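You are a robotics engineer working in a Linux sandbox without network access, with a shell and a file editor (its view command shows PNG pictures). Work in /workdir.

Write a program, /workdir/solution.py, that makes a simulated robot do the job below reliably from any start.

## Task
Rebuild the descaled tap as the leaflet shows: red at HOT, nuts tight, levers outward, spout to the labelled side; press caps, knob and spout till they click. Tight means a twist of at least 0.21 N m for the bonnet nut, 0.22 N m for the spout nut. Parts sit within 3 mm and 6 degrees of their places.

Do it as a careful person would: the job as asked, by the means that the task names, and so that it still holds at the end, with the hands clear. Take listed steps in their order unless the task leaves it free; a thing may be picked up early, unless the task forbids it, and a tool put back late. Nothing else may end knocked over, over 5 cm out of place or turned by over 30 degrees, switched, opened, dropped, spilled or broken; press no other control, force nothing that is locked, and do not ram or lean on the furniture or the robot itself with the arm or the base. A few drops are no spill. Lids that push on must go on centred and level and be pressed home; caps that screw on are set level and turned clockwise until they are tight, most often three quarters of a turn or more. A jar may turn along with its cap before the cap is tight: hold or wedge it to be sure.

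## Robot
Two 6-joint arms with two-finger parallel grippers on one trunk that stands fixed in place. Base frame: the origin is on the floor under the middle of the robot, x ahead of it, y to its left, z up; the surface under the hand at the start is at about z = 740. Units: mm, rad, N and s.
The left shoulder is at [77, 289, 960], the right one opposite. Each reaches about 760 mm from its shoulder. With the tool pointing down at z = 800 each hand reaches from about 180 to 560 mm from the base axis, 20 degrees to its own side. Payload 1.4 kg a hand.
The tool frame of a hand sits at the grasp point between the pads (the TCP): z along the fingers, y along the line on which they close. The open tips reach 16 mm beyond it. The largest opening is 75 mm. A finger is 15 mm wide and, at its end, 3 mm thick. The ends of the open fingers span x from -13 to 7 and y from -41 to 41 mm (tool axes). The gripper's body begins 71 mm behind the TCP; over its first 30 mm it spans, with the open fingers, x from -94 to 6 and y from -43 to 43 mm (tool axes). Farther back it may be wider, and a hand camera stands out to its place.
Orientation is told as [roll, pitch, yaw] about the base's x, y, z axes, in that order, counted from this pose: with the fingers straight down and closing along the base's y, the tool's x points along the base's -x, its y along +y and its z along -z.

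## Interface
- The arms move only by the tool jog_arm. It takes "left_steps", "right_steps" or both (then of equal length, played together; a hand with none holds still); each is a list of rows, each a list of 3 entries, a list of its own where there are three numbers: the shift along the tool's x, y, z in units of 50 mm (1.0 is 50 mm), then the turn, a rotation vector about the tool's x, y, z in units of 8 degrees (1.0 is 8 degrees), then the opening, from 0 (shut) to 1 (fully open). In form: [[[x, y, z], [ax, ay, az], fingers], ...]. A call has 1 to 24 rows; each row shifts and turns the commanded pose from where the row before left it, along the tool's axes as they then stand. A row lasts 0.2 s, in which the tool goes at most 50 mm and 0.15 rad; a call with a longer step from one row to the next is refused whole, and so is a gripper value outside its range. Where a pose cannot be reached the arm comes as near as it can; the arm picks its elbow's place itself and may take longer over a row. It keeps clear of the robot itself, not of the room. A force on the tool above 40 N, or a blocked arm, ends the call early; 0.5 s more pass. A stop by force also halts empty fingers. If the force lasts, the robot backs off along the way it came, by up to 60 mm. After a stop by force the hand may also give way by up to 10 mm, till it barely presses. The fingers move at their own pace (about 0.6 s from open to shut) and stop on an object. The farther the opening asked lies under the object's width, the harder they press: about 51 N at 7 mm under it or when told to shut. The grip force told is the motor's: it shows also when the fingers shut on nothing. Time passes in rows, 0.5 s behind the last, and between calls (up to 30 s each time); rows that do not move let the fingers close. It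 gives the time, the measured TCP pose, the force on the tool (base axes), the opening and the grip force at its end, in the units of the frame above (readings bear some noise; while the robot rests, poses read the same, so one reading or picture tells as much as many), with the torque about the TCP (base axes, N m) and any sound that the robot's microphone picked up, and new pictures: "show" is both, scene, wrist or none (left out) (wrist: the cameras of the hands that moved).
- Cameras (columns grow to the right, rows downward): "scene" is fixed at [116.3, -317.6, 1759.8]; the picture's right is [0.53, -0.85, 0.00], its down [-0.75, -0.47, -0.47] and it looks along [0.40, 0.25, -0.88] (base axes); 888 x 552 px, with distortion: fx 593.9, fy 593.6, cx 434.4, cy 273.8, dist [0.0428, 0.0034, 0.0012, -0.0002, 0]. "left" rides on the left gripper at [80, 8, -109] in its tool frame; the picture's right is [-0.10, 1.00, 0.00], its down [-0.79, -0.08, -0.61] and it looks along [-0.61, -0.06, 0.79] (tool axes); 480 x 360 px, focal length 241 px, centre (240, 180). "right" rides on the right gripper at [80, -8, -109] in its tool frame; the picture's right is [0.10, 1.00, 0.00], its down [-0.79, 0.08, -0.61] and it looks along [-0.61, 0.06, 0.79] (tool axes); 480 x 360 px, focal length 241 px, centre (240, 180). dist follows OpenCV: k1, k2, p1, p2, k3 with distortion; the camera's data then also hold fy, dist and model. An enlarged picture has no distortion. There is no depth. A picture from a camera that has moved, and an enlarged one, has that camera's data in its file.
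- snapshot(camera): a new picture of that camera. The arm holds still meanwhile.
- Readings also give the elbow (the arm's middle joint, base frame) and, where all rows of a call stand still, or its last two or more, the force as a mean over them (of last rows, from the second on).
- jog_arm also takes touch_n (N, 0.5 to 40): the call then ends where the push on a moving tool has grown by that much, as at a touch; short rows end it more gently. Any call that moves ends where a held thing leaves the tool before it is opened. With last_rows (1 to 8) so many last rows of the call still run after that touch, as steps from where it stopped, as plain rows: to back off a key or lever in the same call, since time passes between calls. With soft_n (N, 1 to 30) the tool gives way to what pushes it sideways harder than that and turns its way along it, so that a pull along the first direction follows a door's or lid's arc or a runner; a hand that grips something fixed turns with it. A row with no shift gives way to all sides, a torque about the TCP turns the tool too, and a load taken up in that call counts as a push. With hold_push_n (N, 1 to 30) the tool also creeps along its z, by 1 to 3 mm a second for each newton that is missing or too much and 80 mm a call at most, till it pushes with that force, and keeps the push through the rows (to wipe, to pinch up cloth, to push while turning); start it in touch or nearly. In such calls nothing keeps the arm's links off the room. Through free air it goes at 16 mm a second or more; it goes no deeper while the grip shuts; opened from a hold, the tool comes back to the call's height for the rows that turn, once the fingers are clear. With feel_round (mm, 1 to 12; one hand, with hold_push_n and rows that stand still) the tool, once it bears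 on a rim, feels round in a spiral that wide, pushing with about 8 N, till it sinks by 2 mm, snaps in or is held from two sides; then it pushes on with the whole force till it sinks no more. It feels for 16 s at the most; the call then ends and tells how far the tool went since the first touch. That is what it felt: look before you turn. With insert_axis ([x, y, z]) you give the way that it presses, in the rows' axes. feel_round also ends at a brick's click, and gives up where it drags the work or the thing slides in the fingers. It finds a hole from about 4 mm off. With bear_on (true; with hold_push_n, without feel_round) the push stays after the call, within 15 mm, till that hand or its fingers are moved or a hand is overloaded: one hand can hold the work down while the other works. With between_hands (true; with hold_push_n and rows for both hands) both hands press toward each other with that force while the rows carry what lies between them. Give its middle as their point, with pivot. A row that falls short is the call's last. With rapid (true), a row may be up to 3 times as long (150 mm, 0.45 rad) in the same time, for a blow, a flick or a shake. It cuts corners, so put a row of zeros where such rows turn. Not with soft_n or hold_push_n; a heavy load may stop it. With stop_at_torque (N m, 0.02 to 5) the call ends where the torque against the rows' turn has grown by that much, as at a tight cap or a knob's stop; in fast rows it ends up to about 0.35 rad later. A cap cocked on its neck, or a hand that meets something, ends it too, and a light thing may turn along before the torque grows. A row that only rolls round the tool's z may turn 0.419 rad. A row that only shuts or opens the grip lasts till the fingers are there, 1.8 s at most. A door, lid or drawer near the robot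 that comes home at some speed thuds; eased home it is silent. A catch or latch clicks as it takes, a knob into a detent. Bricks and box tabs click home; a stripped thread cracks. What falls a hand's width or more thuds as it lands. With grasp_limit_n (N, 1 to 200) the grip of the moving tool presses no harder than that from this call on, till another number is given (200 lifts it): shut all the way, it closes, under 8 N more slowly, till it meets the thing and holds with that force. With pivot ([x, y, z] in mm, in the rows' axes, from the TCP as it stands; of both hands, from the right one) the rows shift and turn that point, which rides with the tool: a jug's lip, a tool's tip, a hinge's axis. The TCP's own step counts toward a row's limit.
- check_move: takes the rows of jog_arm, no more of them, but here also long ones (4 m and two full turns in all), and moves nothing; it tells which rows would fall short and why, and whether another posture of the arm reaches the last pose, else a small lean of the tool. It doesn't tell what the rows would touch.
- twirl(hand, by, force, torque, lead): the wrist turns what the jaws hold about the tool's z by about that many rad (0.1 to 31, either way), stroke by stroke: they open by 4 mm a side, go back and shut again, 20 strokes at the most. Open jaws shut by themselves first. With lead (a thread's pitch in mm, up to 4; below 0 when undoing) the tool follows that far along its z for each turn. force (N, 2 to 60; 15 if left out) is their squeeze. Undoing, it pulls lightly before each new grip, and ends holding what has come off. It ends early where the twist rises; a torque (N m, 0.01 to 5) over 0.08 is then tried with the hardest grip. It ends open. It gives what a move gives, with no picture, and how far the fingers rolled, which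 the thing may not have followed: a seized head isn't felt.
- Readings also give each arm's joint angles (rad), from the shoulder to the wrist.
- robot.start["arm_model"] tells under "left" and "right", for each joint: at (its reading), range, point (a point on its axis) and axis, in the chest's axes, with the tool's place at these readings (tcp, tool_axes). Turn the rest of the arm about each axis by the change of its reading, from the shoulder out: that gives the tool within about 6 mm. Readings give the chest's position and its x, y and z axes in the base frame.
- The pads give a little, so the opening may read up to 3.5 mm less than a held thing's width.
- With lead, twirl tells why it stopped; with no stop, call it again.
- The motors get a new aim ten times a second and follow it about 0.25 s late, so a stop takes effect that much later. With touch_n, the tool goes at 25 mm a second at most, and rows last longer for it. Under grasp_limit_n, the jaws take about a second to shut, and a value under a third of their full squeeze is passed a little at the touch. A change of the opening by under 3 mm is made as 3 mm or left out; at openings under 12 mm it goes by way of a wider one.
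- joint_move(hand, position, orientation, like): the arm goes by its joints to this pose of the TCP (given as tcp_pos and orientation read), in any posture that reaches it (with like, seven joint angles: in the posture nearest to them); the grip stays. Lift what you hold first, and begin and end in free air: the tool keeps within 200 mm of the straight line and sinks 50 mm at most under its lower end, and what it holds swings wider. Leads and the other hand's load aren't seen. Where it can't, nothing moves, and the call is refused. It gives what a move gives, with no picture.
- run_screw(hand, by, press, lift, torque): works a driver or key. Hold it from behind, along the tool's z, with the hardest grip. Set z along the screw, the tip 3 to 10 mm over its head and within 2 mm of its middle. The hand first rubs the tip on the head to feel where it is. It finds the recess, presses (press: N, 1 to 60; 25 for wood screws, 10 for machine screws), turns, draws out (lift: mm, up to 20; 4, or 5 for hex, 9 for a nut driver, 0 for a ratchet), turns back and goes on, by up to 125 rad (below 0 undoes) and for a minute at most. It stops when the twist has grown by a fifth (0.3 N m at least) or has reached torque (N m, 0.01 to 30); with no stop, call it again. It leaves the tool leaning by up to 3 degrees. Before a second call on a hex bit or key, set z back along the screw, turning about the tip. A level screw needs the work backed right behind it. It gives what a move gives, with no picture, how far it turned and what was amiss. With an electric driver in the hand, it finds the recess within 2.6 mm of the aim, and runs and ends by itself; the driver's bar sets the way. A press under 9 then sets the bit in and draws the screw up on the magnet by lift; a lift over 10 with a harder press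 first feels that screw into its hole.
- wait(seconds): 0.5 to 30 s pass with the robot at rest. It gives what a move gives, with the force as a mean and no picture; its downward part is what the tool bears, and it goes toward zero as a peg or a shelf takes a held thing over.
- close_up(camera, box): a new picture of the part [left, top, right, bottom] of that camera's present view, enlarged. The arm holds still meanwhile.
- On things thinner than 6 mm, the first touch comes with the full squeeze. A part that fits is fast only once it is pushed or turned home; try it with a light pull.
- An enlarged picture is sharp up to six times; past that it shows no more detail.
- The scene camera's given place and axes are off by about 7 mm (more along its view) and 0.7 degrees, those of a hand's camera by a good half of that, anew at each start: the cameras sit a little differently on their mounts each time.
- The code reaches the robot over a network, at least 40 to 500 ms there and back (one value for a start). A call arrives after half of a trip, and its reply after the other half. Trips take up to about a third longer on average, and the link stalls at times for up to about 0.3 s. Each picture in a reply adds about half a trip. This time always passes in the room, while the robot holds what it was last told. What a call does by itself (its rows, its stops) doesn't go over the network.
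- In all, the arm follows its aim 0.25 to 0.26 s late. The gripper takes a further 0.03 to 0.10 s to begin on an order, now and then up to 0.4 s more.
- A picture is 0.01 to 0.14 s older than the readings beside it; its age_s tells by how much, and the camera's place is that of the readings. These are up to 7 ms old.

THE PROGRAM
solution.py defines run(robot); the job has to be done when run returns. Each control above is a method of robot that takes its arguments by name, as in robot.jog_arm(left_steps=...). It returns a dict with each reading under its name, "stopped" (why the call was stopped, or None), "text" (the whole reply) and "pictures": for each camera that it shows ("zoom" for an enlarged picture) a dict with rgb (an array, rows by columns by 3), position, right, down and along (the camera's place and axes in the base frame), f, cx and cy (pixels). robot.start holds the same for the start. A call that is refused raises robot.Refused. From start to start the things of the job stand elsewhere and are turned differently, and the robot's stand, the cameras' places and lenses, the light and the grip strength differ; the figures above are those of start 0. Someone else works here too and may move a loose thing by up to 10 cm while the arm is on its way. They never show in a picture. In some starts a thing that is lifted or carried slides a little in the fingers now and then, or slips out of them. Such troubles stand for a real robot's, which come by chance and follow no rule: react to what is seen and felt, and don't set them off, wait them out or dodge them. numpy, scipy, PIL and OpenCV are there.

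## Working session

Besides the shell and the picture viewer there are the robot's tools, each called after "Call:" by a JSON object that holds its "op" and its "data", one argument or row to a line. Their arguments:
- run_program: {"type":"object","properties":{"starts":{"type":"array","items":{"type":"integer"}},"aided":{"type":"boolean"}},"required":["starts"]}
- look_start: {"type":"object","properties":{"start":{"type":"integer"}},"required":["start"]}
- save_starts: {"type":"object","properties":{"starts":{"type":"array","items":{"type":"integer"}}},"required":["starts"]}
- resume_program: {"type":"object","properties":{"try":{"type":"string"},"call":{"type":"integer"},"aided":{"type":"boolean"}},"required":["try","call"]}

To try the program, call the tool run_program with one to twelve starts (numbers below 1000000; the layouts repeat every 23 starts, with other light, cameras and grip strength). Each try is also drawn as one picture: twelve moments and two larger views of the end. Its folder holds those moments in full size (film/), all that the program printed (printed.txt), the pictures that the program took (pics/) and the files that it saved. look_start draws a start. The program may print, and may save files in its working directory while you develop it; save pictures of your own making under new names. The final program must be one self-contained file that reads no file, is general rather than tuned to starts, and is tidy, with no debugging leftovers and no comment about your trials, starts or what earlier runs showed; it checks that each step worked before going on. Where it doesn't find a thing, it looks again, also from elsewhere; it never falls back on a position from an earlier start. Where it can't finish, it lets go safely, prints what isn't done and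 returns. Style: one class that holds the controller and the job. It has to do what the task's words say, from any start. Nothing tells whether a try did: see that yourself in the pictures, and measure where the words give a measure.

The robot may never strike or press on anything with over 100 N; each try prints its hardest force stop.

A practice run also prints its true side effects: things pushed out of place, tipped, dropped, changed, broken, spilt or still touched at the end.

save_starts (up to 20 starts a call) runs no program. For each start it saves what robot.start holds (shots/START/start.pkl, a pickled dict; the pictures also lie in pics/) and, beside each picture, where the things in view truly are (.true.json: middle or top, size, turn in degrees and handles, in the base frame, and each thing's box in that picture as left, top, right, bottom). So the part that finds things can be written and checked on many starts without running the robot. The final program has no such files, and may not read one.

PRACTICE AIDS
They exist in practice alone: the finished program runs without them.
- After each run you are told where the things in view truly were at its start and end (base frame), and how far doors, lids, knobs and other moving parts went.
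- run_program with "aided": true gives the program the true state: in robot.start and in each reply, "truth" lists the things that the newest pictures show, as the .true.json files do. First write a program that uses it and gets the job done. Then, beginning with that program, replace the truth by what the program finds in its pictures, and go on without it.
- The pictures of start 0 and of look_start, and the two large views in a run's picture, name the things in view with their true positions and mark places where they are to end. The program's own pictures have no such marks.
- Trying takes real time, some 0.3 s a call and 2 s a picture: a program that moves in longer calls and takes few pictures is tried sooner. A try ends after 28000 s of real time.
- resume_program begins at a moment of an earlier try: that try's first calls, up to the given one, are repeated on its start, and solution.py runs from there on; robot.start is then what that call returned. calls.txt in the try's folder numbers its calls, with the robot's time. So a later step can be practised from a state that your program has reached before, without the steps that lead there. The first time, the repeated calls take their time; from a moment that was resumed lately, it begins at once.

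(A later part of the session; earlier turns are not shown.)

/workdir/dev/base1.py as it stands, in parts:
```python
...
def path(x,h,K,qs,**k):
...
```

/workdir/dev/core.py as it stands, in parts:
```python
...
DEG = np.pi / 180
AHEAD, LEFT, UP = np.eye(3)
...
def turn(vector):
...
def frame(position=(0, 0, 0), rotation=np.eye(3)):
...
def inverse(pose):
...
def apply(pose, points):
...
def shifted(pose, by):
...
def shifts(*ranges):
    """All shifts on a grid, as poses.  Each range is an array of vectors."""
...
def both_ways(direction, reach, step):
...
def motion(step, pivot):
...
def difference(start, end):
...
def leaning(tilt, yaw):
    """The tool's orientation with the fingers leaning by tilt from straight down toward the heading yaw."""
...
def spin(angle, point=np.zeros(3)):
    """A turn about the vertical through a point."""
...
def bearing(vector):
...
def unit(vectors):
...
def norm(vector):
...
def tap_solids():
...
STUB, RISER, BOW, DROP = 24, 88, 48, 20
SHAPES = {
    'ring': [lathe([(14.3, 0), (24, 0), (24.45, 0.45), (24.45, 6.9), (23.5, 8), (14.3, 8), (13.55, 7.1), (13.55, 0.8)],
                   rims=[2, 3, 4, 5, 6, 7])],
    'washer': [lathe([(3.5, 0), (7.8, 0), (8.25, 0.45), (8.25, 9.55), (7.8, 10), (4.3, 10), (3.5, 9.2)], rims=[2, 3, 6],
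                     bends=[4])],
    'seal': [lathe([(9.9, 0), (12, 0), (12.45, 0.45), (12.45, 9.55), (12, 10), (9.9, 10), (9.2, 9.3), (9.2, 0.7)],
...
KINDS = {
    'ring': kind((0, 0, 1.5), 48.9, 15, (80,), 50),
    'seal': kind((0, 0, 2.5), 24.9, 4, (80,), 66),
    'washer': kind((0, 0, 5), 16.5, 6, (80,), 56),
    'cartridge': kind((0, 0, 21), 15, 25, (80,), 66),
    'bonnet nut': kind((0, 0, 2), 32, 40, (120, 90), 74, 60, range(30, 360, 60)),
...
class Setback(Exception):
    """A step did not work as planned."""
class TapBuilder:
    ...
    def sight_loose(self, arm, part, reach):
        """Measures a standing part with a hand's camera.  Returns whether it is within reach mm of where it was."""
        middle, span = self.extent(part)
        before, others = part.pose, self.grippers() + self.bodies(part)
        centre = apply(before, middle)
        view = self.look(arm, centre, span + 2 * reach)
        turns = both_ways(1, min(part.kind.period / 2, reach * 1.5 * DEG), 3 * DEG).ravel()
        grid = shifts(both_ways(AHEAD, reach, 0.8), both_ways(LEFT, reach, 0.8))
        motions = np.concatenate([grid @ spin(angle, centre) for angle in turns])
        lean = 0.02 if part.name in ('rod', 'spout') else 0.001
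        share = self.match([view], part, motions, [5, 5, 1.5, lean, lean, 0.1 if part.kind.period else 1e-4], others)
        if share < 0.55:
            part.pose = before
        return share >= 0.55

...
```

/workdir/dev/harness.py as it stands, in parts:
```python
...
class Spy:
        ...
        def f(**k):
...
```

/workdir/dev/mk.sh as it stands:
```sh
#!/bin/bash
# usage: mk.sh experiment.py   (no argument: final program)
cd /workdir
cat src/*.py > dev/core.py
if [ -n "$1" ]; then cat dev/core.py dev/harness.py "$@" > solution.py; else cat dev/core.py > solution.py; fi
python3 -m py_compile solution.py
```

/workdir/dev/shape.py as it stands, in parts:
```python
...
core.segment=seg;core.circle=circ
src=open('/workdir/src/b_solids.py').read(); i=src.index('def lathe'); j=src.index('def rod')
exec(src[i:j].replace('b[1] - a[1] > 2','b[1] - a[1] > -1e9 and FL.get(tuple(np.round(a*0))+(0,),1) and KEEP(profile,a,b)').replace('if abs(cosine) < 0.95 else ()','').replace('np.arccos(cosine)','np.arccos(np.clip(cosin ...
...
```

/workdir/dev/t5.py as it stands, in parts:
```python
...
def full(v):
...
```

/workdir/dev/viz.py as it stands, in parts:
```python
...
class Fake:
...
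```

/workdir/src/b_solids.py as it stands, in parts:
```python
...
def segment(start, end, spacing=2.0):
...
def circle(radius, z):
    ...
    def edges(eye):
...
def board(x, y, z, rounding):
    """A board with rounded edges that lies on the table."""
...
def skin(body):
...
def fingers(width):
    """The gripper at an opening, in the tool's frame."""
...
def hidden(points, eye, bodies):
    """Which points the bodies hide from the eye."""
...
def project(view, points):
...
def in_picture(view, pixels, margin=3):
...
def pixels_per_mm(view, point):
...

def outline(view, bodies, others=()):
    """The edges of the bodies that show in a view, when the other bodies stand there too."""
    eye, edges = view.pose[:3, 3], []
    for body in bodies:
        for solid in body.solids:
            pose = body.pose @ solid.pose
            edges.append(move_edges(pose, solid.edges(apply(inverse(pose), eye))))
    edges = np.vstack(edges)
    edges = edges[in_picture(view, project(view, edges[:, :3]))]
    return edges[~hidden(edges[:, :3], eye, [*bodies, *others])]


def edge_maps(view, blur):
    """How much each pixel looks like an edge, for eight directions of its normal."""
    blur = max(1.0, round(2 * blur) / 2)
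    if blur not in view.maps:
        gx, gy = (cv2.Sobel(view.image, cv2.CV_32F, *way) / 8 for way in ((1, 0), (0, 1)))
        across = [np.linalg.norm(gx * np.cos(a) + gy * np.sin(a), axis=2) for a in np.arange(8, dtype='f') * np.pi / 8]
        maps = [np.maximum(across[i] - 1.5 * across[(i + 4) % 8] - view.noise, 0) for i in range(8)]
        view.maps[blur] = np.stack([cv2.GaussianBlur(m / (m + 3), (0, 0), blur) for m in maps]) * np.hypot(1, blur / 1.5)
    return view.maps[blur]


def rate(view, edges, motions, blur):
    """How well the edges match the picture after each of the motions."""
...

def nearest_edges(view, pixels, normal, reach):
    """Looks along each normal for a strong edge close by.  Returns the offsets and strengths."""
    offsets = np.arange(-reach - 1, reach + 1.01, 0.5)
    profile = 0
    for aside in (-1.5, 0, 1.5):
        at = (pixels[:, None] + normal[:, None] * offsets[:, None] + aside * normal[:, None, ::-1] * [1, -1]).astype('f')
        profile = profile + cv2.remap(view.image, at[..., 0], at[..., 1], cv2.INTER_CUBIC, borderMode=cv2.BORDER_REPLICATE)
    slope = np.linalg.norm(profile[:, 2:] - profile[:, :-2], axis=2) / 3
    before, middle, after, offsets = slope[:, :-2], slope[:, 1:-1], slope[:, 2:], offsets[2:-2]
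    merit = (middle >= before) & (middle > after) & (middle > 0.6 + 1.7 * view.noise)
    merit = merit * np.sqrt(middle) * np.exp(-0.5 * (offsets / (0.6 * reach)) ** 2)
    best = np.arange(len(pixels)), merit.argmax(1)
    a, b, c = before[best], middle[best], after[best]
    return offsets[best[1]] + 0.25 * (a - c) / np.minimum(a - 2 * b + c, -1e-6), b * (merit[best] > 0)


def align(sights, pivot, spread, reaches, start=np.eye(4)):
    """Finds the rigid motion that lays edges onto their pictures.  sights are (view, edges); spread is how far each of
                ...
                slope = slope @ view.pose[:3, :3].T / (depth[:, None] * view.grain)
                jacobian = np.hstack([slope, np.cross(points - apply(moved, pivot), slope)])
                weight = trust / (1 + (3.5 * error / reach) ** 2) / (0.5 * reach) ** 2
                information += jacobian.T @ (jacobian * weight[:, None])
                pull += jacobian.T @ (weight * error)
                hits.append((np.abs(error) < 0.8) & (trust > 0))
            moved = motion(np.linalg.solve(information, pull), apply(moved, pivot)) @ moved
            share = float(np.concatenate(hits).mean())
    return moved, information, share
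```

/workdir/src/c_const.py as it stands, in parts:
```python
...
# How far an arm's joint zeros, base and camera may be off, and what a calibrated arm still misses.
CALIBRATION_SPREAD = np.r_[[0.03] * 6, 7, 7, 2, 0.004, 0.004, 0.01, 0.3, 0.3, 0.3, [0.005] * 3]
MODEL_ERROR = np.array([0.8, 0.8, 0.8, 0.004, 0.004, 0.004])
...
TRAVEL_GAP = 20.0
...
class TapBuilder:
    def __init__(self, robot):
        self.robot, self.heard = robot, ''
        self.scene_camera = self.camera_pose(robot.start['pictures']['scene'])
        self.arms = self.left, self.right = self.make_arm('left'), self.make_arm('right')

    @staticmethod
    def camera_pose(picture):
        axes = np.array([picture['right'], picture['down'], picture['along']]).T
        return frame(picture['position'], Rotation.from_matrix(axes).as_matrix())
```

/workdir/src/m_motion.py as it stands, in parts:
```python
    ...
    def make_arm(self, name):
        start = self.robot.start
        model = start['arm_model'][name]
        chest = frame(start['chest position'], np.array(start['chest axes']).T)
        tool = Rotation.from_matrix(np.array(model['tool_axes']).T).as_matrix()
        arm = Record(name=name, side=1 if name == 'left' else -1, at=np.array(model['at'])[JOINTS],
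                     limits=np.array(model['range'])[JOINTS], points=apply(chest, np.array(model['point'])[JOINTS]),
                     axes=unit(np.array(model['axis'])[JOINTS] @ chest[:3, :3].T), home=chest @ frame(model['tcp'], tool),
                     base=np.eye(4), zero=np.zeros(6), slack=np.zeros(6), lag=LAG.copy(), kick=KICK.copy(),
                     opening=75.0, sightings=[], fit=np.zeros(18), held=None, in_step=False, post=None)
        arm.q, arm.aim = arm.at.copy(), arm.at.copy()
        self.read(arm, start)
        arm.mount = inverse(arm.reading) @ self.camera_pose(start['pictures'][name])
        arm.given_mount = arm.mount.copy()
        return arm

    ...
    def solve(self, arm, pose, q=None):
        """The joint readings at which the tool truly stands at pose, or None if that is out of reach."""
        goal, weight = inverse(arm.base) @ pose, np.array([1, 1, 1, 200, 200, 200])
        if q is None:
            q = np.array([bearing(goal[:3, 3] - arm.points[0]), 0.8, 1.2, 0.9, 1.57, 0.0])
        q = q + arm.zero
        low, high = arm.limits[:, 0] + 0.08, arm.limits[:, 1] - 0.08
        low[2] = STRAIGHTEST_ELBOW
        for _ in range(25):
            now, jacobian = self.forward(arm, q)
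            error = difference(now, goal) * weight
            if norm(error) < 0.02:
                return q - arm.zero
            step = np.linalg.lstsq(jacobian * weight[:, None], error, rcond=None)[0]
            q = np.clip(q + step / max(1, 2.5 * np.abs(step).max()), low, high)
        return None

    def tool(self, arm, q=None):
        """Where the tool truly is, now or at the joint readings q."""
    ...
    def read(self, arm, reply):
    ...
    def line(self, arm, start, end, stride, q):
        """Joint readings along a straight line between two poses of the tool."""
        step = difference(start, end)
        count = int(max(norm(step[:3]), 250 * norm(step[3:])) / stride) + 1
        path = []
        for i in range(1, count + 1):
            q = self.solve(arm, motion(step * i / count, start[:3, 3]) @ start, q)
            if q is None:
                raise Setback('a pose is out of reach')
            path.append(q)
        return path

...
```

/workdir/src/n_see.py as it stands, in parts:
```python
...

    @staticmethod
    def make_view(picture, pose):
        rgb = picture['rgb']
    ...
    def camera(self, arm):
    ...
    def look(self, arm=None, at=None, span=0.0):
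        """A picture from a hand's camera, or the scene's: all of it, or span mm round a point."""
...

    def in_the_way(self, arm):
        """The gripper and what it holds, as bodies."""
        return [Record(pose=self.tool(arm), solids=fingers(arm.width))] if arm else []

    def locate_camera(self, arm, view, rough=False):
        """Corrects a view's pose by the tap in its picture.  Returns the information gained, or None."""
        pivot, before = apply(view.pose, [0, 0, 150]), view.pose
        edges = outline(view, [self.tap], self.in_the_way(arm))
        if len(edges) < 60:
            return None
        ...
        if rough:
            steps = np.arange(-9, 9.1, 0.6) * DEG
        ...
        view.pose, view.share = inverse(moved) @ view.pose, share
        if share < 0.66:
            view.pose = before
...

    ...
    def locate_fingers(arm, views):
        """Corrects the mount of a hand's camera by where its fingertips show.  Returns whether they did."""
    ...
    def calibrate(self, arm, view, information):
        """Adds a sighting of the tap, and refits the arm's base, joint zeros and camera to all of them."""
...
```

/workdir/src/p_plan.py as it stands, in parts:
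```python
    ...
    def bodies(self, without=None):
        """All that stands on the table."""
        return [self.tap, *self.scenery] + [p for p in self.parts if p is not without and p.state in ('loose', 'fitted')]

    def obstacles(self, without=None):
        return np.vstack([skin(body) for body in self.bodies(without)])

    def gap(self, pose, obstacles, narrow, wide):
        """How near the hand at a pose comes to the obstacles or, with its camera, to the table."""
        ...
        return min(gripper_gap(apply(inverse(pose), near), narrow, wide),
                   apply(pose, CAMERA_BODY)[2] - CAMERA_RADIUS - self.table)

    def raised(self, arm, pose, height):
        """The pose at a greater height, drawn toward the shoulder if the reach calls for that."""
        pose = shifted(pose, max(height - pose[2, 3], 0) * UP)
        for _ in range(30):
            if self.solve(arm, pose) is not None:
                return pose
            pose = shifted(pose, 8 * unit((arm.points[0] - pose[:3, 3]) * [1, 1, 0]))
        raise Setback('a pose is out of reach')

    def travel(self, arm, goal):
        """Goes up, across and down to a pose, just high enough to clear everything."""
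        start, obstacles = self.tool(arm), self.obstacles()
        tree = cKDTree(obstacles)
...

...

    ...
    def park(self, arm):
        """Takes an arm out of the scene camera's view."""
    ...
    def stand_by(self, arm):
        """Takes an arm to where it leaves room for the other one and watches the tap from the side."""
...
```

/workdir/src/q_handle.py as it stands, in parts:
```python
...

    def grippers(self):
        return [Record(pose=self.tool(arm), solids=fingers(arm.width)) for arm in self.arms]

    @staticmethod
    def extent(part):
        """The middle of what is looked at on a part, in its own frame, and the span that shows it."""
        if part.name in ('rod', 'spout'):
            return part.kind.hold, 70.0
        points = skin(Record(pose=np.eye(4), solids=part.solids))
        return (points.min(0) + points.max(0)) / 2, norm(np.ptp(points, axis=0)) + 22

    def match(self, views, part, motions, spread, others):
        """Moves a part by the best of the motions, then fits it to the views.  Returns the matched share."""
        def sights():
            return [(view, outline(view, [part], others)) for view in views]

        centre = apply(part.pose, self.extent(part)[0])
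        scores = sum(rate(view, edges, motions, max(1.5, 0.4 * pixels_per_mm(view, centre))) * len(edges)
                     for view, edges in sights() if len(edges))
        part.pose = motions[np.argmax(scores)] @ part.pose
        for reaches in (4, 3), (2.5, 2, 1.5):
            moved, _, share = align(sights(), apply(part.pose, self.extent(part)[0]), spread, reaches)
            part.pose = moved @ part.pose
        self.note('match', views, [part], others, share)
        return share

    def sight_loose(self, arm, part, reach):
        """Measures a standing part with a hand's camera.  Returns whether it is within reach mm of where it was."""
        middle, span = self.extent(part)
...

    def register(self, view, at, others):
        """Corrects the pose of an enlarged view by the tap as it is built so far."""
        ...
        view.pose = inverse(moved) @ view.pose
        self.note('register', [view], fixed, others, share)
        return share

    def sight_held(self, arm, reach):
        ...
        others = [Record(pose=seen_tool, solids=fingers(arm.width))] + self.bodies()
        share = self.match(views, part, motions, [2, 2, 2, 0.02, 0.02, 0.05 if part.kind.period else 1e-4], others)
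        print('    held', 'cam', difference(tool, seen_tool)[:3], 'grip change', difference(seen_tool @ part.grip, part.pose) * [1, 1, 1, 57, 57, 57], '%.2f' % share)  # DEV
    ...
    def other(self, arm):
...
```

View /workdir/m1.png

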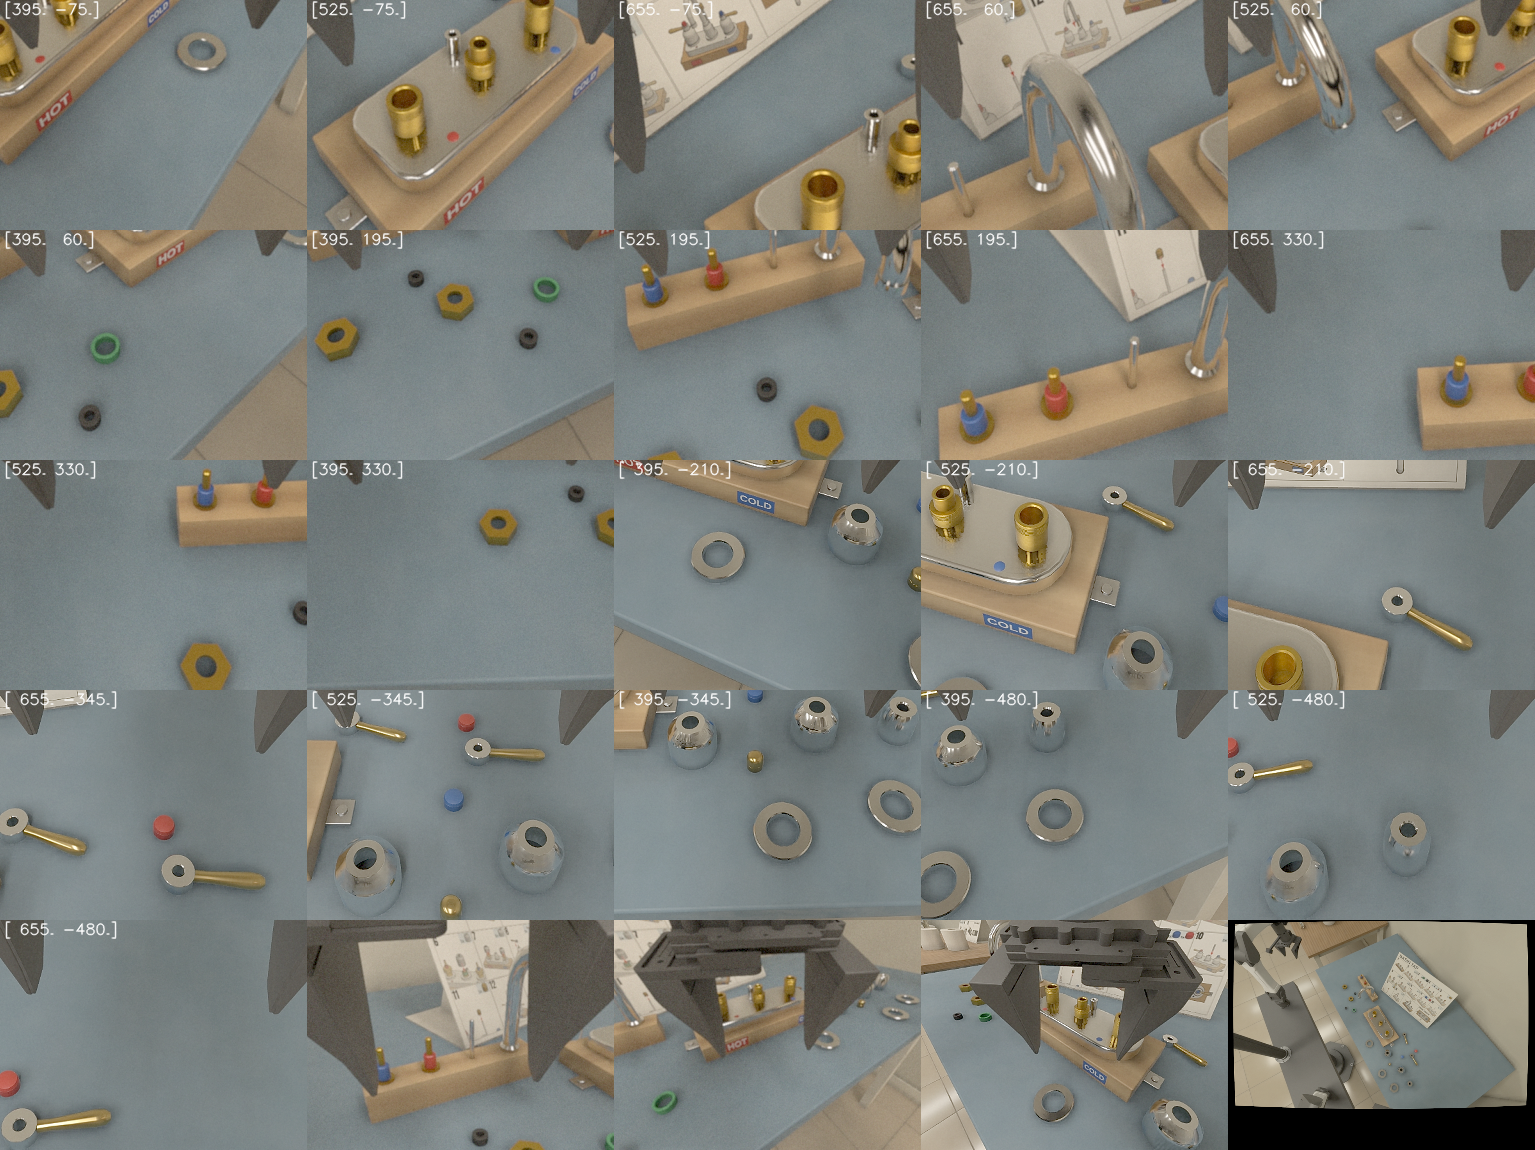

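```bash
cd /workdir && python3 - <<'E'
p='src/m_motion.py'; s=open(p).read()
s=s.replace("arm.limits[:, 0] + 0.08, arm.limits[:, 1] - 0.08","arm.limits[:, 0] + 0.06, arm.limits[:, 1] - 0.06")
s=s.replace('''            q = self.solve(arm, motion(step * i / count, start[:3, 3]) @ start, q)
            if q is None:
                raise Setback('a pose is out of reach')
            path.append(q)
        return path''','''            found = self.solve(arm, motion(step * i / count, start[:3, 3]) @ start, path[-1] if path else q)
            if found is not None:
                path.append(found)
            elif i == count:
                raise Setback('a pose is out of reach')
        return path''')
open(p,'w').write(s)
p='src/p_plan.py'; s=open(p).read()
a=s.index('    def raised('); b=s.index('    def travel(')
s=s[:a]+'''    def raised(self, arm, pose, height):
        """The pose at a greater height; drawn toward the shoulder or leaning more, if the reach calls for that."""
        pose = shifted(pose, max(height - pose[2, 3], 0) * UP)
        inward = unit((arm.points[0] - pose[:3, 3]) * [1, 1, 0])
        for amount in range(30):
            for pull, lean in (8, 0), (0, 2 * DEG), (8, 2 * DEG):
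                eased = motion(amount * np.r_[pull * inward, lean * np.cross(UP, inward)], pose[:3, 3]) @ pose
                if self.solve(arm, eased) is not None:
                    return eased
        raise Setback('a pose is out of reach')

'''+s[b:]
open(p,'w').write(s)
p='src/n_see.py'; s=open(p).read()
s=s.replace("if share < 0.66:","if share < 0.55:")
open(p,'w').write(s)
p='src/b_solids.py'; s=open(p).read()
s=s.replace('''def nearest_edges(''','''def appearance(view, body, others):
    """A body's colour against the table's round it (as logarithms of ratios), and how much clutter there is round it."""
    mask = np.zeros(view.rgb.shape[:2], np.uint8)
    for solid in body.solids:
        pixels = project(view, apply(body.pose @ solid.pose, solid.skin))
        cv2.fillConvexPoly(mask, cv2.convexHull(np.round(pixels).astype(np.int32)), 1)
    away = cv2.distanceTransform(1 - mask, cv2.DIST_L2, 3) / pixels_per_mm(view, body.pose[:3, 3])
    halo, points = (away > 3) & (away < 7), skin(body)
    pixels = project(view, points[~hidden(points, view.pose[:3, 3], [body, *others])])
    pixels = np.round(pixels[in_picture(view, pixels)]).astype(int)
    if len(pixels) < 5 or not halo.any():
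        return np.zeros(3), 1.0
    tint = np.log((np.median(view.rgb[pixels[:, 1], pixels[:, 0]], axis=0) + 3) / (np.median(view.rgb[halo], axis=0) + 3))
    return tint, float(edge_maps(view, 1).max(0)[halo].mean())


def nearest_edges(''')
open(p,'w').write(s)
E
dev/mk.sh
cat > dev/d1.py <<'E'
from t5 import *
import re
def truth(s):
    t=json.load(open(f'shots/{s}/pics/000_scene.true.json')); t=t if isinstance(t,list) else t.get('things',t)
    M={'trim ring':'ring','seat washer':'washer','valve bell':'bell','tap lever':'lever','spout seal':'seal','bonnet nut':'bonnet nut','red index cap':'cap','blue index cap':'cap','red cartridge':'cartridge','blue cartridge':'cartridge','lift rod':'rod'}
    R=[]
    for x in t:
        if x['name'] not in M: continue
        c=np.array(x['centre'][:2],float)
        if M[x['name']]=='lever': c-=26.5*np.array([np.cos(x['yaw']*DEG),np.sin(x['yaw']*DEG)])
        R.append((M[x['name']],c,x['yaw']))
    return R
def candidates(view,name,centre,half,others):
    out=[]; P=KINDS[name].period; grid=shifts(both_ways(AHEAD,22.5,1.5),both_ways(LEFT,22.5,1.5))
    for cell in shifts(both_ways(AHEAD,half,45),both_ways(LEFT,half,45))[:,:3,3]+centre:
        body=Record(pose=frame(cell),solids=SHAPES[name][:1]); best=(0,None)
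        if not in_picture(view,project(view,cell),-10): continue
        for yaw in np.arange(0,60,15)*DEG if name=='bonnet nut' else [0]:
            body.pose=frame(cell,turn(yaw*UP)); e=outline(view,[body],margin=-200) 
            sc=rate(view,e[::2],grid,2)
            if sc.max()>best[0]: best=(sc.max(),grid[sc.argmax()]@body.pose)
        out.append(best)
    res=[]
    for sc,pose in sorted(out,key=lambda c:-c[0])[:5]:
        if sc<.12: break
        body=Record(pose=pose,solids=SHAPES[name])
        if name=='lever':
            Ms=np.array([spin(a,pose[:3,3]) for a in np.arange(0,360,2)*DEG]); h=Record(pose=pose,solids=SHAPES[name][1:])
            Ms=Ms[np.argsort([-rate(view,outline(view,[Record(pose=M@pose,solids=h.solids)],margin=-200),np.eye(4)[None],2)[0] for M in Ms[::2]])[0]*2]; body.pose=Ms@pose
        full_n=len(outline(view,[body],margin=-200))
        for r in (4,3),(2,1.5):
            e=outline(view,[body],others); M,I,sh=align([(view,e)],body.pose[:3,3],[5,5,2,.003,.003,.1 if P else 1e-4],r); body.pose=M@body.pose
        if len(e)<.75*full_n: continue
        tint,cl=appearance(view,body,others)
        res.append(dict(name=name,pose=body.pose,sc=sc,sh=sh,tint=tint,cl=cl,fine=rate(view,outline(view,[body],others),np.eye(4)[None],1)[0]))
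    return res
if __name__=='__main__':
  ALL={}
  for s in 0,2,3,8,10:
    L=pickle.load(open(f'runs/013_start{s}/log.pkl','rb')); O=L['out']; b=TapBuilder(Fake(L['start'])); t=time.time(); C=[]
    for i,(c,v) in enumerate(O['tiles']):
        w=full(v); a=b.left if c[1]>-100 else b.right; others=[Record(pose=w.pose@inverse(a.mount),solids=fingers(75))]
        for name in 'ring','seal','washer','bonnet nut','spout nut','bell','lever','cap','knob':
            for r in candidates(w,name,np.array([c[0],c[1],740]),90,others): r['tile']=i; C.append(r)
    ALL[s]=C; print(s,len(C),time.time()-t)
  pickle.dump(ALL,open('dev/cands.pkl','wb'))
E
python3 - <<'E'
p='/workdir/src/b_solids.py'; s=open(p).read()
s=s.replace("def outline(view, bodies, others=()):","def outline(view, bodies, others=(), margin=3):").replace("edges = edges[in_picture(view, project(view, edges[:, :3]))]","edges = edges[in_picture(view, project(view, edges[:, :3]), margin)]")
s=s.replace('''        view.maps[blur] = np.stack([cv2.GaussianBlur(m / (m + 3), (0, 0), blur) for m in maps]) * np.hypot(1, blur / 1.5)
''','''        view.maps[blur] = np.stack([cv2.GaussianBlur(m / (m + 3), (0, 0), blur) for m in maps]) * np.hypot(1, blur / 1.5)
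        view.maps[blur][:, [0, -1]] = view.maps[blur][:, :, [0, -1]] = 0
''')
open(p,'w').write(s)
E
dev/mk.sh; python3 dev/d1.py
```

```text
0 890 48.517844438552856
2 905 51.73612189292908
3 892 52.20873141288757
8 910 58.03295540809631
10 888 51.44703125953674
```

```bash
cd /workdir && cat > dev/d2.py <<'E'
from d1 import *
ALL=pickle.load(open('dev/cands.pkl','rb'))
def off(p):
    x,y=p[:2,3]; return not(abs(x-520)<66 and abs(y+100)<138) and not(abs(x-585)<30 and abs(y-190)<118) and 325<x<715 and not (x>690 and -200<y<200)
def q(r): return r['sh']*(1-r['cl'])
for name in 'ring','seal','washer','bonnet nut','bell','lever','cap','spout nut','knob':
    T=[];F=[]
    for s,C in ALL.items():
        tr=[t for t in truth(s) if t[0]==name]; C=[r for r in C if r['name']==name and off(r['pose'])]
        if name in('spout nut','knob','cap'):
            print(s,name,[(r['pose'][:2,3].round().tolist(),round(r['sh'],2),round(r['cl'],2),round(float(r['fine']),2),r['tint'].round(1).tolist()) for r in sorted(C,key=lambda r:-r['sh']+3*r['cl'])[:3]] if s in(0,3) else ''); continue
        for t in tr:
            m=[r for r in C if norm(r['pose'][:2,3]-t[1])<14]
            if not m: print('MISS',s,t); continue
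            r=max(m,key=q); T.append([r['sh'],r['cl'],r['fine'],*r['tint'],norm(r['pose'][:2,3]-t[1]),len(m)])
        F+=[[r['sh'],r['cl'],r['fine'],*r['tint'],s,*r['pose'][:2,3]] for r in C if all(norm(r['pose'][:2,3]-t[1])>=14 for t in tr)]
    if T:
        T=np.array(T); F=np.array(F); print(name,'true min',T.min(0),'\n   max',T.max(0)); print('   false',F[np.argsort(-F[:,0]+3*F[:,1])[:3]].tolist().__class__ and F[np.argsort(-F[:,0]+3*F[:,1])[:3]])
E
python3 dev/d2.py
```

```text
ring true min [ 0.85  0.17  0.61 -0.07 -0.18 -0.34  0.88  1.  ] 
   max [ 0.95  0.4   0.8   0.18 -0.01 -0.19  3.63  7.  ]
   false [[   0.43    0.02    0.34   -0.09   -0.06   -0.08    0.    361.12   80.42]
 [   0.62    0.09    0.33    0.25    0.11    0.     10.    475.63 -275.83]
 [   0.65    0.1     0.33    0.27    0.22    0.17   10.    502.03 -404.43]]
seal true min [ 0.97  0.17  0.73 -0.43  0.01 -0.49  1.63  3.  ] 
   max [ 1.    0.34  0.81 -0.37  0.12 -0.39  3.37  4.  ]
   false [[   0.77    0.06    0.4    -0.76   -0.47   -0.2     0.    386.88 -413.  ]
 [   0.77    0.06    0.4    -0.76   -0.47   -0.2     0.    386.88 -413.  ]
 [   0.7     0.04    0.48   -0.63   -0.36   -0.09    2.    372.12 -279.3 ]]
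washer true min [ 0.94  0.17  0.76 -0.81 -0.98 -1.15  2.78  1.  ] 
   max [ 1.    0.37  0.87 -0.64 -0.79 -0.85  5.59  7.  ]
   false [[   0.81    0.13    0.55   -0.03   -0.23   -0.83   10.    444.94 -336.7 ]
 [   0.72    0.14    0.52   -0.17   -0.29   -0.69    0.    456.8  -363.42]
 [   0.72    0.14    0.52   -0.17   -0.29   -0.69    0.    456.8  -363.42]]
bonnet nut true min [ 0.91  0.12  0.76 -0.18 -0.27 -1.26  1.22  3.  ] 
   max [ 0.98  0.25  0.84 -0.09 -0.17 -0.63  6.2   6.  ]
   false [[  0.62   0.03   0.3   -0.1   -0.08  -0.09   0.   359.74  86.8 ]
 [  0.57   0.03   0.3   -0.1   -0.09  -0.09   0.   356.67  88.02]
 [  0.57   0.04   0.27  -0.13  -0.12  -0.14   0.   363.38  82.7 ]]
bell true min [ 0.85  0.07  0.44 -0.06 -0.08 -0.13  0.63  3.  ] 
   max [ 0.96  0.2   0.59  0.17  0.1   0.03  2.6  13.  ]
   false [[   0.62    0.07    0.36   -0.09   -0.1    -0.11   10.    481.72 -486.72]
 [   0.63    0.07    0.34   -0.11   -0.09   -0.12    8.    469.49 -464.17]
 [   0.55    0.05    0.28   -0.1    -0.09   -0.1    10.    482.15 -487.63]]
lever true min [ 0.87  0.23  0.68  0.24 -0.04 -0.29  1.56  1.  ] 
   max [ 0.94  0.48  0.78  0.51  0.17 -0.03  9.82  8.  ]
   false [[  0.4    0.05   0.24  -0.06  -0.05  -0.06   8.   456.58 239.14]
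 [  0.55   0.11   0.24  -0.14  -0.15  -0.13   2.   354.49 157.22]
 [  0.4    0.07   0.17  -0.06  -0.06  -0.06   8.   461.02 241.67]]
0 cap [([539.0, -401.0], 0.99, 0.17, 0.89, [0.5, -0.6, -0.8]), ([538.0, -396.0], 0.95, 0.17, 0.85, [0.5, -0.6, -0.8]), ([518.0, -348.0], 0.97, 0.19, 0.73, [-0.5, -0.3, 0.1])]
2 cap 
3 cap [([542.0, -282.0], 0.97, 0.13, 0.63, [-0.5, -0.3, 0.1]), ([538.0, -283.0], 0.98, 0.14, 0.72, [-0.5, -0.3, 0.1]), ([402.0, -259.0], 0.97, 0.15, 0.87, [0.5, -0.6, -0.8])]
8 cap 
10 cap 
0 spout nut [([492.0, -510.0], 0.9, 0.13, 0.6, [0.0, 0.0, 0.0]), ([493.0, -505.0], 0.91, 0.15, 0.49, [-0.0, 0.0, -0.0]), ([519.0, -402.0], 0.45, 0.05, 0.21, [-0.0, -0.0, -0.0])]
2 spout nut 
3 spout nut [([519.0, -520.0], 0.89, 0.12, 0.56, [-0.0, -0.0, -0.0]), ([599.0, -411.0], 0.48, 0.06, 0.19, [-0.0, -0.0, -0.0]), ([597.0, -422.0], 0.48, 0.06, 0.2, [-0.0, -0.0, -0.0])]
8 spout nut 
10 spout nut 
0 knob [([455.0, -362.0], 0.96, 0.17, 0.64, [-0.1, -0.3, -0.8]), ([455.0, -363.0], 0.87, 0.15, 0.71, [-0.2, -0.4, -0.8]), ([455.0, -363.0], 0.85, 0.15, 0.7, [-0.1, -0.3, -0.8])]
2 knob 
3 knob [([611.0, -417.0], 0.96, 0.17, 0.59, [-0.0, -0.3, -0.7]), ([612.0, -422.0], 0.92, 0.17, 0.64, [-0.0, -0.3, -1.0]), ([612.0, -417.0], 0.88, 0.17, 0.63, [-0.1, -0.3, -0.7])]
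8 knob 
10 knob 
```

```bash
cd /workdir && python3 - <<'E'
p='src/b_solids.py'; s=open(p).read()
a=s.index('def appearance('); b=s.index('def nearest_edges(')
s=s[:a]+'''def colour_at(view, points):
    """The logarithm of the colour that most of these points have in a view."""
    pixels = project(view, points)
    pixels = np.round(pixels[in_picture(view, pixels)]).astype(int)
    return np.log(np.median(view.rgb[pixels[:, 1], pixels[:, 0]], axis=0) + 3) if len(pixels) else np.zeros(3)


def warmth(view, points):
    red, _, blue = colour_at(view, points)
    return red - blue


def tint(view, body, others):
    """The colour of a body against that of the table round it."""
    points, eye = skin(body), view.pose[:3, 3]
    around = apply(body.pose, circle(np.abs(body.solids[0].high[:2]).max() + 7, 0)[:, :3])
    return colour_at(view, points[~hidden(points, eye, [body, *others])]) - colour_at(view, around)


'''+s[b:]
s=s.replace('''    return moved, information, share
''','''    return moved, information, share


def search(views, body, grid, turns, blur, others=()):
    """Tries a body at each of the turns and shifts.  Returns the best score and the pose that has it."""
    best = -1.0, body.pose
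    for angle in turns:
        trial = Record(pose=spin(angle, body.pose[:3, 3]) @ body.pose, solids=body.solids)
        sights = [(view, outline(view, [trial], others, -60)[::2]) for view in views]
        total = sum(rate(view, edges, grid, blur) * len(edges) for view, edges in sights if len(edges))
        score = np.max(total) / max(sum(len(edges) for _, edges in sights), 1)
        if score > best[0]:
            best = score, grid[np.argmax(total)] @ trial.pose
    return best


def refine(views, body, pivot, spread, others=()):
    """Fits a body's pose to the views.  Returns the share of its edges that then show where they should."""
    for reaches in (4, 3), (2.5, 2, 1.5):
        sights = [(view, outline(view, [body], others)) for view in views]
        moved, _, share = align(sights, apply(body.pose, pivot), spread, reaches)
        body.pose = moved @ body.pose
    return share


def level_grid(reach, step):
    return shifts(both_ways(AHEAD, reach, step), both_ways(LEFT, reach, step))
''')
open(p,'w').write(s)

p='src/b_vkinds.py'; s=open(p).read()
s+='''
# The colours of parts against the table's, as logarithms of ratios; how high the parts in the rack stand.
TINTS = {('seal', None): (-0.4, 0.07, -0.44), ('washer', None): (-0.72, -0.88, -1.0), ('knob', None): (-0.1, -0.3, -0.8),
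         ('bonnet nut', None): (-0.13, -0.22, -0.95), ('cap', 'red'): (0.5, -0.6, -0.8), ('cap', 'blue'): (-0.5, -0.3, 0.1)}
RACKED = {'cartridge': 24, 'rod': 0, 'spout': 38 - STUB}

# The leaflet's steps: each part, its colour, and its post (1 on the HOT side, -1 on the COLD side, 0 in the middle).
STEPS = [('ring', None, 1), ('ring', None, 0), ('ring', None, -1),
         ('seal', None, 0), ('washer', None, 1), ('washer', None, -1),
         ('cartridge', 'red', 1), ('cartridge', 'blue', -1),
         ('bonnet nut', None, 1), ('bonnet nut', None, -1), ('spout nut', None, 0),
         ('bell', None, 1), ('bell', None, -1), ('lever', None, -1), ('lever', None, 1),
         ('cap', 'red', 1), ('cap', 'blue', -1), ('rod', None, 0), ('knob', None, 0), ('spout', None, 0)]
'''
open(p,'w').write(s)

p='src/c_const.py'; s=open(p).read()
s=s.replace("7, 7, 2, 0.004, 0.004, 0.01,","14, 14, 2.5, 0.004, 0.004, 0.015,")
s=s.replace("TILTS = ","TABLE = 740.0\nOVERHEAD = 235.0\nTILTS = ")
s=s.replace('''self.make_arm('left'), self.make_arm('right')
''','''self.make_arm('left'), self.make_arm('right')
        self.tap, self.rack, self.hot_side = None, None, 0
        self.parts = [Record(name=name, colour=colour, kind=KINDS[name], solids=SHAPES[name], state='lost', pose=None,
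                             seat=None, grip=None) for name, colour, _ in STEPS]
''')
open(p,'w').write(s)

p='src/p_plan.py'; s=open(p).read()
s=s.replace('''        return [self.tap, *self.scenery] + [p for p in self.parts if p is not without and p.state in ('loose', 'fitted')]''','''        fixtures = [body for body in (self.tap, self.rack) if body]
        return fixtures + [part for part in self.parts if part is not without and part.state in ('loose', 'fitted')]''')
s=s.replace("np.vstack([skin(body) for body in self.bodies(without)])","np.vstack([np.zeros(3)] + [skin(body) for body in self.bodies(without)])")
s=s.replace("self.table","TABLE")
open(p,'w').write(s)

p='src/n_see.py'; s=open(p).read()
a=s.index('    def in_the_way('); b=s.index('    @staticmethod\n    def locate_fingers')
s=s[:a]+'''    def grippers(self):
        return [Record(pose=self.tool(arm), solids=fingers(arm.width)) for arm in self.arms]

    def locate_camera(self, view, rough):
        """Corrects a view's pose by the tap in its picture.  Returns the information gained, or None."""
        pivot, before, others = apply(view.pose, [0, 0, 150]), view.pose, self.grippers() + self.bodies()[1:]
        edges = outline(view, [self.tap], others)
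        if len(edges) < 60:
            return None
        spread, starts, best = np.array([3, 3, 3, 0.015, 0.015, 0.015]) * (6 if rough else 2), [], (0.5, before, None)
        steps = both_ways(1, 12 * DEG if rough else 3 * DEG, 0.6 * DEG).ravel()
        turns = np.stack(np.meshgrid(steps, steps, steps[len(steps) // 4:-len(steps) // 4:3]), -1).reshape(-1, 3)
        motions = np.tile(np.eye(4), (len(turns), 1, 1))
        motions[:, :3, :3] = Rotation.from_rotvec(turns @ before[:3, :3].T).as_matrix()
        for depth in (0, -15, 15, -30, 30) if rough else (0,):
            motions[:, :3, 3] = before[:3, 3] - motions[:, :3, :3] @ (before[:3, 3] + depth * before[:3, 2])
            starts.append(motions[rate(view, edges[::3], motions, 2.5).argmax()].copy())
        for moved in starts:
            view.pose = before
            view.pose = inverse(align([(view, edges)], pivot, spread, (8, 6, 4), moved)[0]) @ before
            moved, information, share = align([(view, outline(view, [self.tap], others))], pivot, spread, (3, 2, 1.5))
            if share > best[0]:
                best = share, inverse(moved) @ view.pose, information
        view.pose = best[1]
        print('    tap seen %.2f' % best[0], difference(before @ frame([0, 0, 150]), view.pose @ frame([0, 0, 150]))[:3])  # DEV
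        return best[2]

'''+s[b:]
open(p,'w').write(s)

p='src/q_handle.py'; s=open(p).read()
s=s.replace('''    def grippers(self):
        return [Record(pose=self.tool(arm), solids=fingers(arm.width)) for arm in self.arms]

''','')
a=s.index('    def match('); b=s.index('    def register(')
s=s[:a]+'''    def match(self, views, part, grid, turns, spread, others):
        """Finds a part in the views among the shifts and turns, and fits it.  Returns the matched share."""
        middle = self.extent(part)[0]
        blur = max(1.5, 0.4 * pixels_per_mm(views[0], apply(part.pose, middle)))
        part.pose = search(views, part, grid, turns, blur, others)[1]
        share = refine(views, part, middle, spread, others)
        self.note('match', views, [part], others, share)  # DEV
        return share

    def sight_loose(self, arm, part, reach):
        """Measures a standing part with a hand's camera.  Returns whether it is within reach mm of where it was."""
        middle, span = self.extent(part)
        before, others = part.pose, self.grippers() + self.bodies(part)
        view = self.look(arm, apply(before, middle), span + 2 * reach)
        turns = both_ways(1, min(part.kind.period / 2, reach * DEG), 4 * DEG).ravel()
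        lean = 0.02 if part.name in ('rod', 'spout') else 0.001
        spread = [5, 5, 0.2 * reach, lean, lean, 0.1 if part.kind.period else 1e-4]
        if self.match([view], part, level_grid(reach, 0.8), turns, spread, others) > 0.55:
            return True
        part.pose = before
        return False

'''+s[b:]
s=s.replace("self.match(views, part, motions, [2, 2, 2,","self.match(views, part, motions, [0], [2, 2, 2,").replace("self.table","TABLE")
s=s.replace("fixed, others, share)\n","fixed, others, share)  # DEV\n")
open(p,'w').write(s)
E
cat > src/p_survey.py <<'E'

    # --------------------------------------------------------------------------------------------------------- finding

    def overlook(self, arm, point, back=100, swing=0.0):
        """Takes a hand high over the table, to where its camera looks down on a point."""
        offset = (point - arm.points[0]) * [1, 1, 0]
        yaw = bearing(offset) + swing
        position = point - min(back, norm(offset) - 250) * np.array([np.cos(yaw), np.sin(yaw), 0])
        arm.post, arm.opening = None, 75
        self.travel(arm, self.raised(arm, frame([*position[:2], TABLE + OVERHEAD], leaning(12 * DEG, yaw)), 0))

    def find_fixture(self, view, solids, turns, others):
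        """Looks for a large thing all over the work area.  Returns it as a body, or None."""
        found = []
        for y in range(-300, 301, 150):
            body = Record(pose=frame([520, y, TABLE]), solids=solids)
            grid = shifts(both_ways(AHEAD, 130, 4), both_ways(LEFT, 80, 4))
            body.pose = search([view], body, grid, turns, 2, others)[1]
            share = refine([view], body, np.zeros(3), [9, 9, 0.01, 1e-4, 1e-4, 0.05], others)
            whole = len(outline(view, [body], others)) / len(outline(view, [body], margin=-9999))
            apart = all(norm(body.pose[:2, 3] - other.pose[:2, 3]) > 170 for other in self.bodies()[:1])
            found.append((share * min(1.0, whole / 0.6) * apart, body))
        share, body = max(found, key=lambda entry: entry[0])
        print('    fixture', np.array([f[0] for f in found]), body.pose[:3, 3], round(bearing(body.pose[:3, 0]) / DEG, 1))  # DEV
        return body if share > 0.55 else None

    def find_tap(self):
        for arm in self.arms:
            self.park(arm)
        for arm in None, None, self.right, self.left:
            if arm:
                self.overlook(arm, np.array([520.0, 0, TABLE]), 200)
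            view = self.look(arm)
            self.tap = self.find_fixture(view, tap_solids(), both_ways(1, 25 * DEG, 3 * DEG).ravel(), self.grippers())
            if arm:
                self.park(arm)
            if self.tap:
                return
        raise Setback('the tap cannot be found')

    def sight_tap(self, arm):
        """Calibrates an arm by one more picture of the tap.  Returns the view, or None."""
        view = self.look(arm)
        if not arm.fingers_seen:
            arm.fingers_seen = self.locate_fingers(arm, [view])
            view.pose = self.camera(arm)
        information = self.locate_camera(view, len(arm.sightings) < 2)
        if information is None:
            return None
        self.calibrate(arm, view, information)
        return view

    def calibrate_from_above(self, arm):
        """Also reads which side is HOT, from the colours of the labels."""
        self.park(self.other(arm))
        for back, swing in (190, 0), (130, 25), (230, -20), (150, -10), (210, 15):
            if len(arm.sightings) < 3:
                self.overlook(arm, self.tap.pose[:3, 3], back, swing * DEG)
                view = self.sight_tap(arm)
                for side in (1, -1) if view else ():
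                    label = segment([-58, side * 58, 11.5], [-58, side * 94, 11.5])[:, :3]
                    self.hot_side += side * warmth(view, apply(self.tap.pose, np.vstack([label, label + 10 * UP])))
        if len(arm.sightings) < 2 or not arm.fingers_seen:
            raise Setback(f'the {arm.name} hand cannot make out the tap')

    def calibrate_close_by(self, arm):
        self.stand_by(self.other(arm))
        centre, obstacles = self.tap.pose[:3, 3], self.obstacles()
        for tilt, swing, back, height in (10, 20, 90, 130), (20, -20, 70, 120), (30, 0, 50, 110), (15, 15, 130, 100):
            yaw = bearing(centre - arm.points[0]) + swing * DEG
            back = max(back, norm((centre - arm.points[0])[:2]) - 450 - 2 * tilt)
            pose = frame(centre + [-back * np.cos(yaw), -back * np.sin(yaw), height], leaning(tilt * DEG, yaw))
            if self.solve(arm, pose) is not None and self.gap(pose, obstacles, 0, 75) > TRAVEL_GAP:
                arm.post = None
                self.travel(arm, pose)
                self.sight_tap(arm)

    def scan(self, view, name, places):
        """Where a kind of part may stand in a view, near any of the places.  Returns (quality, colour, pose) for each."""
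        kind, solids, others = KINDS[name], SHAPES[name], self.grippers() + self.bodies()[:2]
        racked, grid, found = name in RACKED, level_grid(22.5, 1.5), []
        leads = [search([view], Record(pose=frame(place), solids=solids[:1]), grid, [0], 2, others[3:] * racked)
                 for place in places if in_picture(view, project(view, place + 38 * racked * UP), -10)]
        for score, pose in sorted(leads, key=lambda lead: -lead[0])[:4]:
            if score < 0.18:
                break
            body = Record(pose=pose, solids=solids)
            if kind.period:
                body.pose = search([view], body, level_grid(3, 1.5), np.arange(0, kind.period, 6 * DEG), 2, others)[1]
            lean = 0.02 if name in ('rod', 'spout') else 0.003
            share = refine([view], body, np.zeros(3), [5, 5, 2, lean, lean, 0.1 if kind.period else 1e-4], others)
            edges = outline(view, [body], others)
            if len(edges) < max(20, 0.75 * len(outline(view, [body], others[3:] * racked, -9999))):
                continue
            quality = share + rate(view, edges, np.eye(4)[None], 1)[0]
            if name == 'cartridge':
                red = warmth(view, apply(body.pose, np.outer(np.arange(24, 33), UP))) > 0.3
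                found.append((quality, 'red' if red else 'blue', body.pose))
                continue
            seen = tint(view, body, others)
            for colour in ('red', 'blue') if name == 'cap' else (None,):
                found.append((quality - max(0.0, norm(seen - TINTS.get((name, colour), seen)) - 0.35), colour, body.pose))
        return found

    def adopt(self, candidates):
        """Gives the lost parts the best of the (quality, colour, pose, name) that stand on a free place."""
        for quality, colour, pose, name in sorted(candidates, key=lambda candidate: -candidate[0]):
            lost = [part for part in self.parts if (part.name, part.colour, part.state) == (name, colour, 'lost')]
            if quality < (0.8 if name in RACKED else 1.15) or not lost:
                continue
            taken = np.vstack([skin(body) for body in self.bodies() if not (name in RACKED and body is self.rack)])
            taken = taken[taken[:, 2] < TABLE + 55]
            if name in RACKED and abs(apply(inverse(self.rack.pose), pose[:3, 3])[0]) > 10:
                continue
            if np.linalg.norm(taken[:, :2] - pose[:2, 3], axis=1).min() > max(KINDS[name].width / 2 - 2, 8):
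                lost[0].pose, lost[0].state = pose, 'loose'
                print('    found', name, colour or '', pose[:3, 3].round(1), round(bearing(pose[:3, 0]) / DEG), '%.2f' % quality)  # DEV

    def lost_names(self, racked):
        return sorted({part.name for part in self.parts if part.state == 'lost' and (part.name in RACKED) == racked})

    def nearer_arm(self, point):
        """The arm that is to look at a point, with the other one out of its way."""
        arm = self.left if point[1] > -40 else self.right
        self.park(self.other(arm))
        return arm

    def survey_rack(self, swing):
        self.rack = None
        for y in 200, -200:
            if not self.rack:
                point = np.array([550.0, y, TABLE])
                arm = self.nearer_arm(point)
                self.overlook(arm, point, 200, swing)
                turns = np.arange(-90, 90, 4) * DEG
                self.rack = self.find_fixture(self.look(arm), board(22, 110, 38, 1), turns, self.grippers() + [self.tap])
        if not self.rack:
            return
        self.overlook(arm, self.rack.pose[:3, 3], 230, swing)
        views = [self.look(arm, apply(self.rack.pose, point), span)
                 for point, span in (((0, 0, 80), 330), ((0, 55, 50), 150), ((0, -55, 50), 150))]
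        refine(views, self.rack, np.zeros(3), [4, 4, 1.5, 0.002, 0.002, 0.02], self.grippers())
        self.adopt([(*entry, name) for view in views for name in self.lost_names(True) for entry in
                    self.scan(view, name, apply(self.rack.pose, both_ways(LEFT, 90, 45) + RACKED[name] * UP))])

    def survey_table(self, swing, near=None):
        """Looks over the table tile by tile for the lost parts; outward from a place, if one is given."""
        tiles = [np.array([x, y, TABLE]) for row, y in enumerate(range(310, -501, -135))
                 for x in (395, 525, 655)[::(-1) ** row]]
        if near is not None:
            tiles = [np.array([*near[:2], TABLE])] + sorted(tiles, key=lambda tile: norm(tile - near))
        candidates = []
        for tile in tiles:
            arm = self.nearer_arm(tile)
            self.overlook(arm, tile, 100, swing)
            view, places = self.look(arm, tile, 200), level_grid(90, 45)[:, :3, 3] + tile
            candidates += [(*entry, name) for name in self.lost_names(False) for entry in self.scan(view, name, places)]
            if near is not None:
                self.adopt([candidate for candidate in candidates if candidate[0] > 1.35])
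                if not self.lost_names(False):
                    return
        self.adopt(candidates)

    def find_lost(self, near=None):
        for swing in 0, 0.4, -0.4:
            if self.lost_names(True):
                self.survey_rack(swing)
            if self.lost_names(False):
                self.survey_table(swing, near)
E
sed -i 's/in_step=False, post=None)/in_step=False, post=None,\n                     fingers_seen=False)/' src/m_motion.py
dev/mk.sh
cat > dev/d3.py <<'E'
from t5 import *
for s in 0,2,3,8,10:
    L=pickle.load(open(f'runs/013_start{s}/log.pkl','rb')); O=L['out']; b=TapBuilder(Fake(L['start'])); t=time.time()
    b.grippers=lambda:[]
    b.tap=b.find_fixture(full(O['scene']),tap_solids(),both_ways(1,25*DEG,3*DEG).ravel(),[]); print(s,time.time()-t)
for s in 1,4,5,6,7,9,11:
    st=pickle.load(open(f'shots/{s}/start.pkl','rb')); b=TapBuilder(Fake(st))
    b.find_fixture(b.make_view(st['pictures']['scene'],b.scene_camera),tap_solids(),both_ways(1,25*DEG,3*DEG).ravel(),[])
E
python3 dev/d3.py
```

```text
    fixture [0.41 0.67 0.47 0.37 0.29] [ 521.21 -101.67  740.  ] -0.4
0 6.086186647415161
    fixture [0.39 0.79 0.46 0.47 0.33] [ 516.46 -102.48  740.  ] 1.0
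2 4.917744159698486
    fixture [0.44 0.83 0.5  0.29 0.3 ] [ 531.75 -106.74  740.  ] -0.8
3 5.733844995498657
    fixture [0.34 0.55 0.42 0.36 0.29] [ 516.96 -103.33  740.  ] 1.4
8 6.1171088218688965
    fixture [0.4  0.77 0.45 0.4  0.29] [ 518.71 -104.43  740.  ] -0.1
10 5.8749918937683105
    fixture [0.43 0.71 0.56 0.35 0.3 ] [528.84 -90.63 740.  ] 0.4
    fixture [0.32 0.69 0.35 0.29 0.2 ] [ 516.46 -105.29  740.  ] 0.3
    fixture [0.32 0.62 0.41 0.39 0.33] [521.25 -93.39 740.  ] -0.6
    fixture [0.35 0.68 0.49 0.4  0.37] [ 529.16 -108.37  740.  ] 0.1
    fixture [0.41 0.79 0.51 0.39 0.35] [ 504.88 -107.29  740.  ] -0.2
    fixture [0.35 0.59 0.43 0.34 0.25] [ 510.54 -110.4   740.  ] -0.4
    fixture [0.38 0.55 0.45 0.36 0.37] [ 516.08 -108.47  740.  ] -0.8
```

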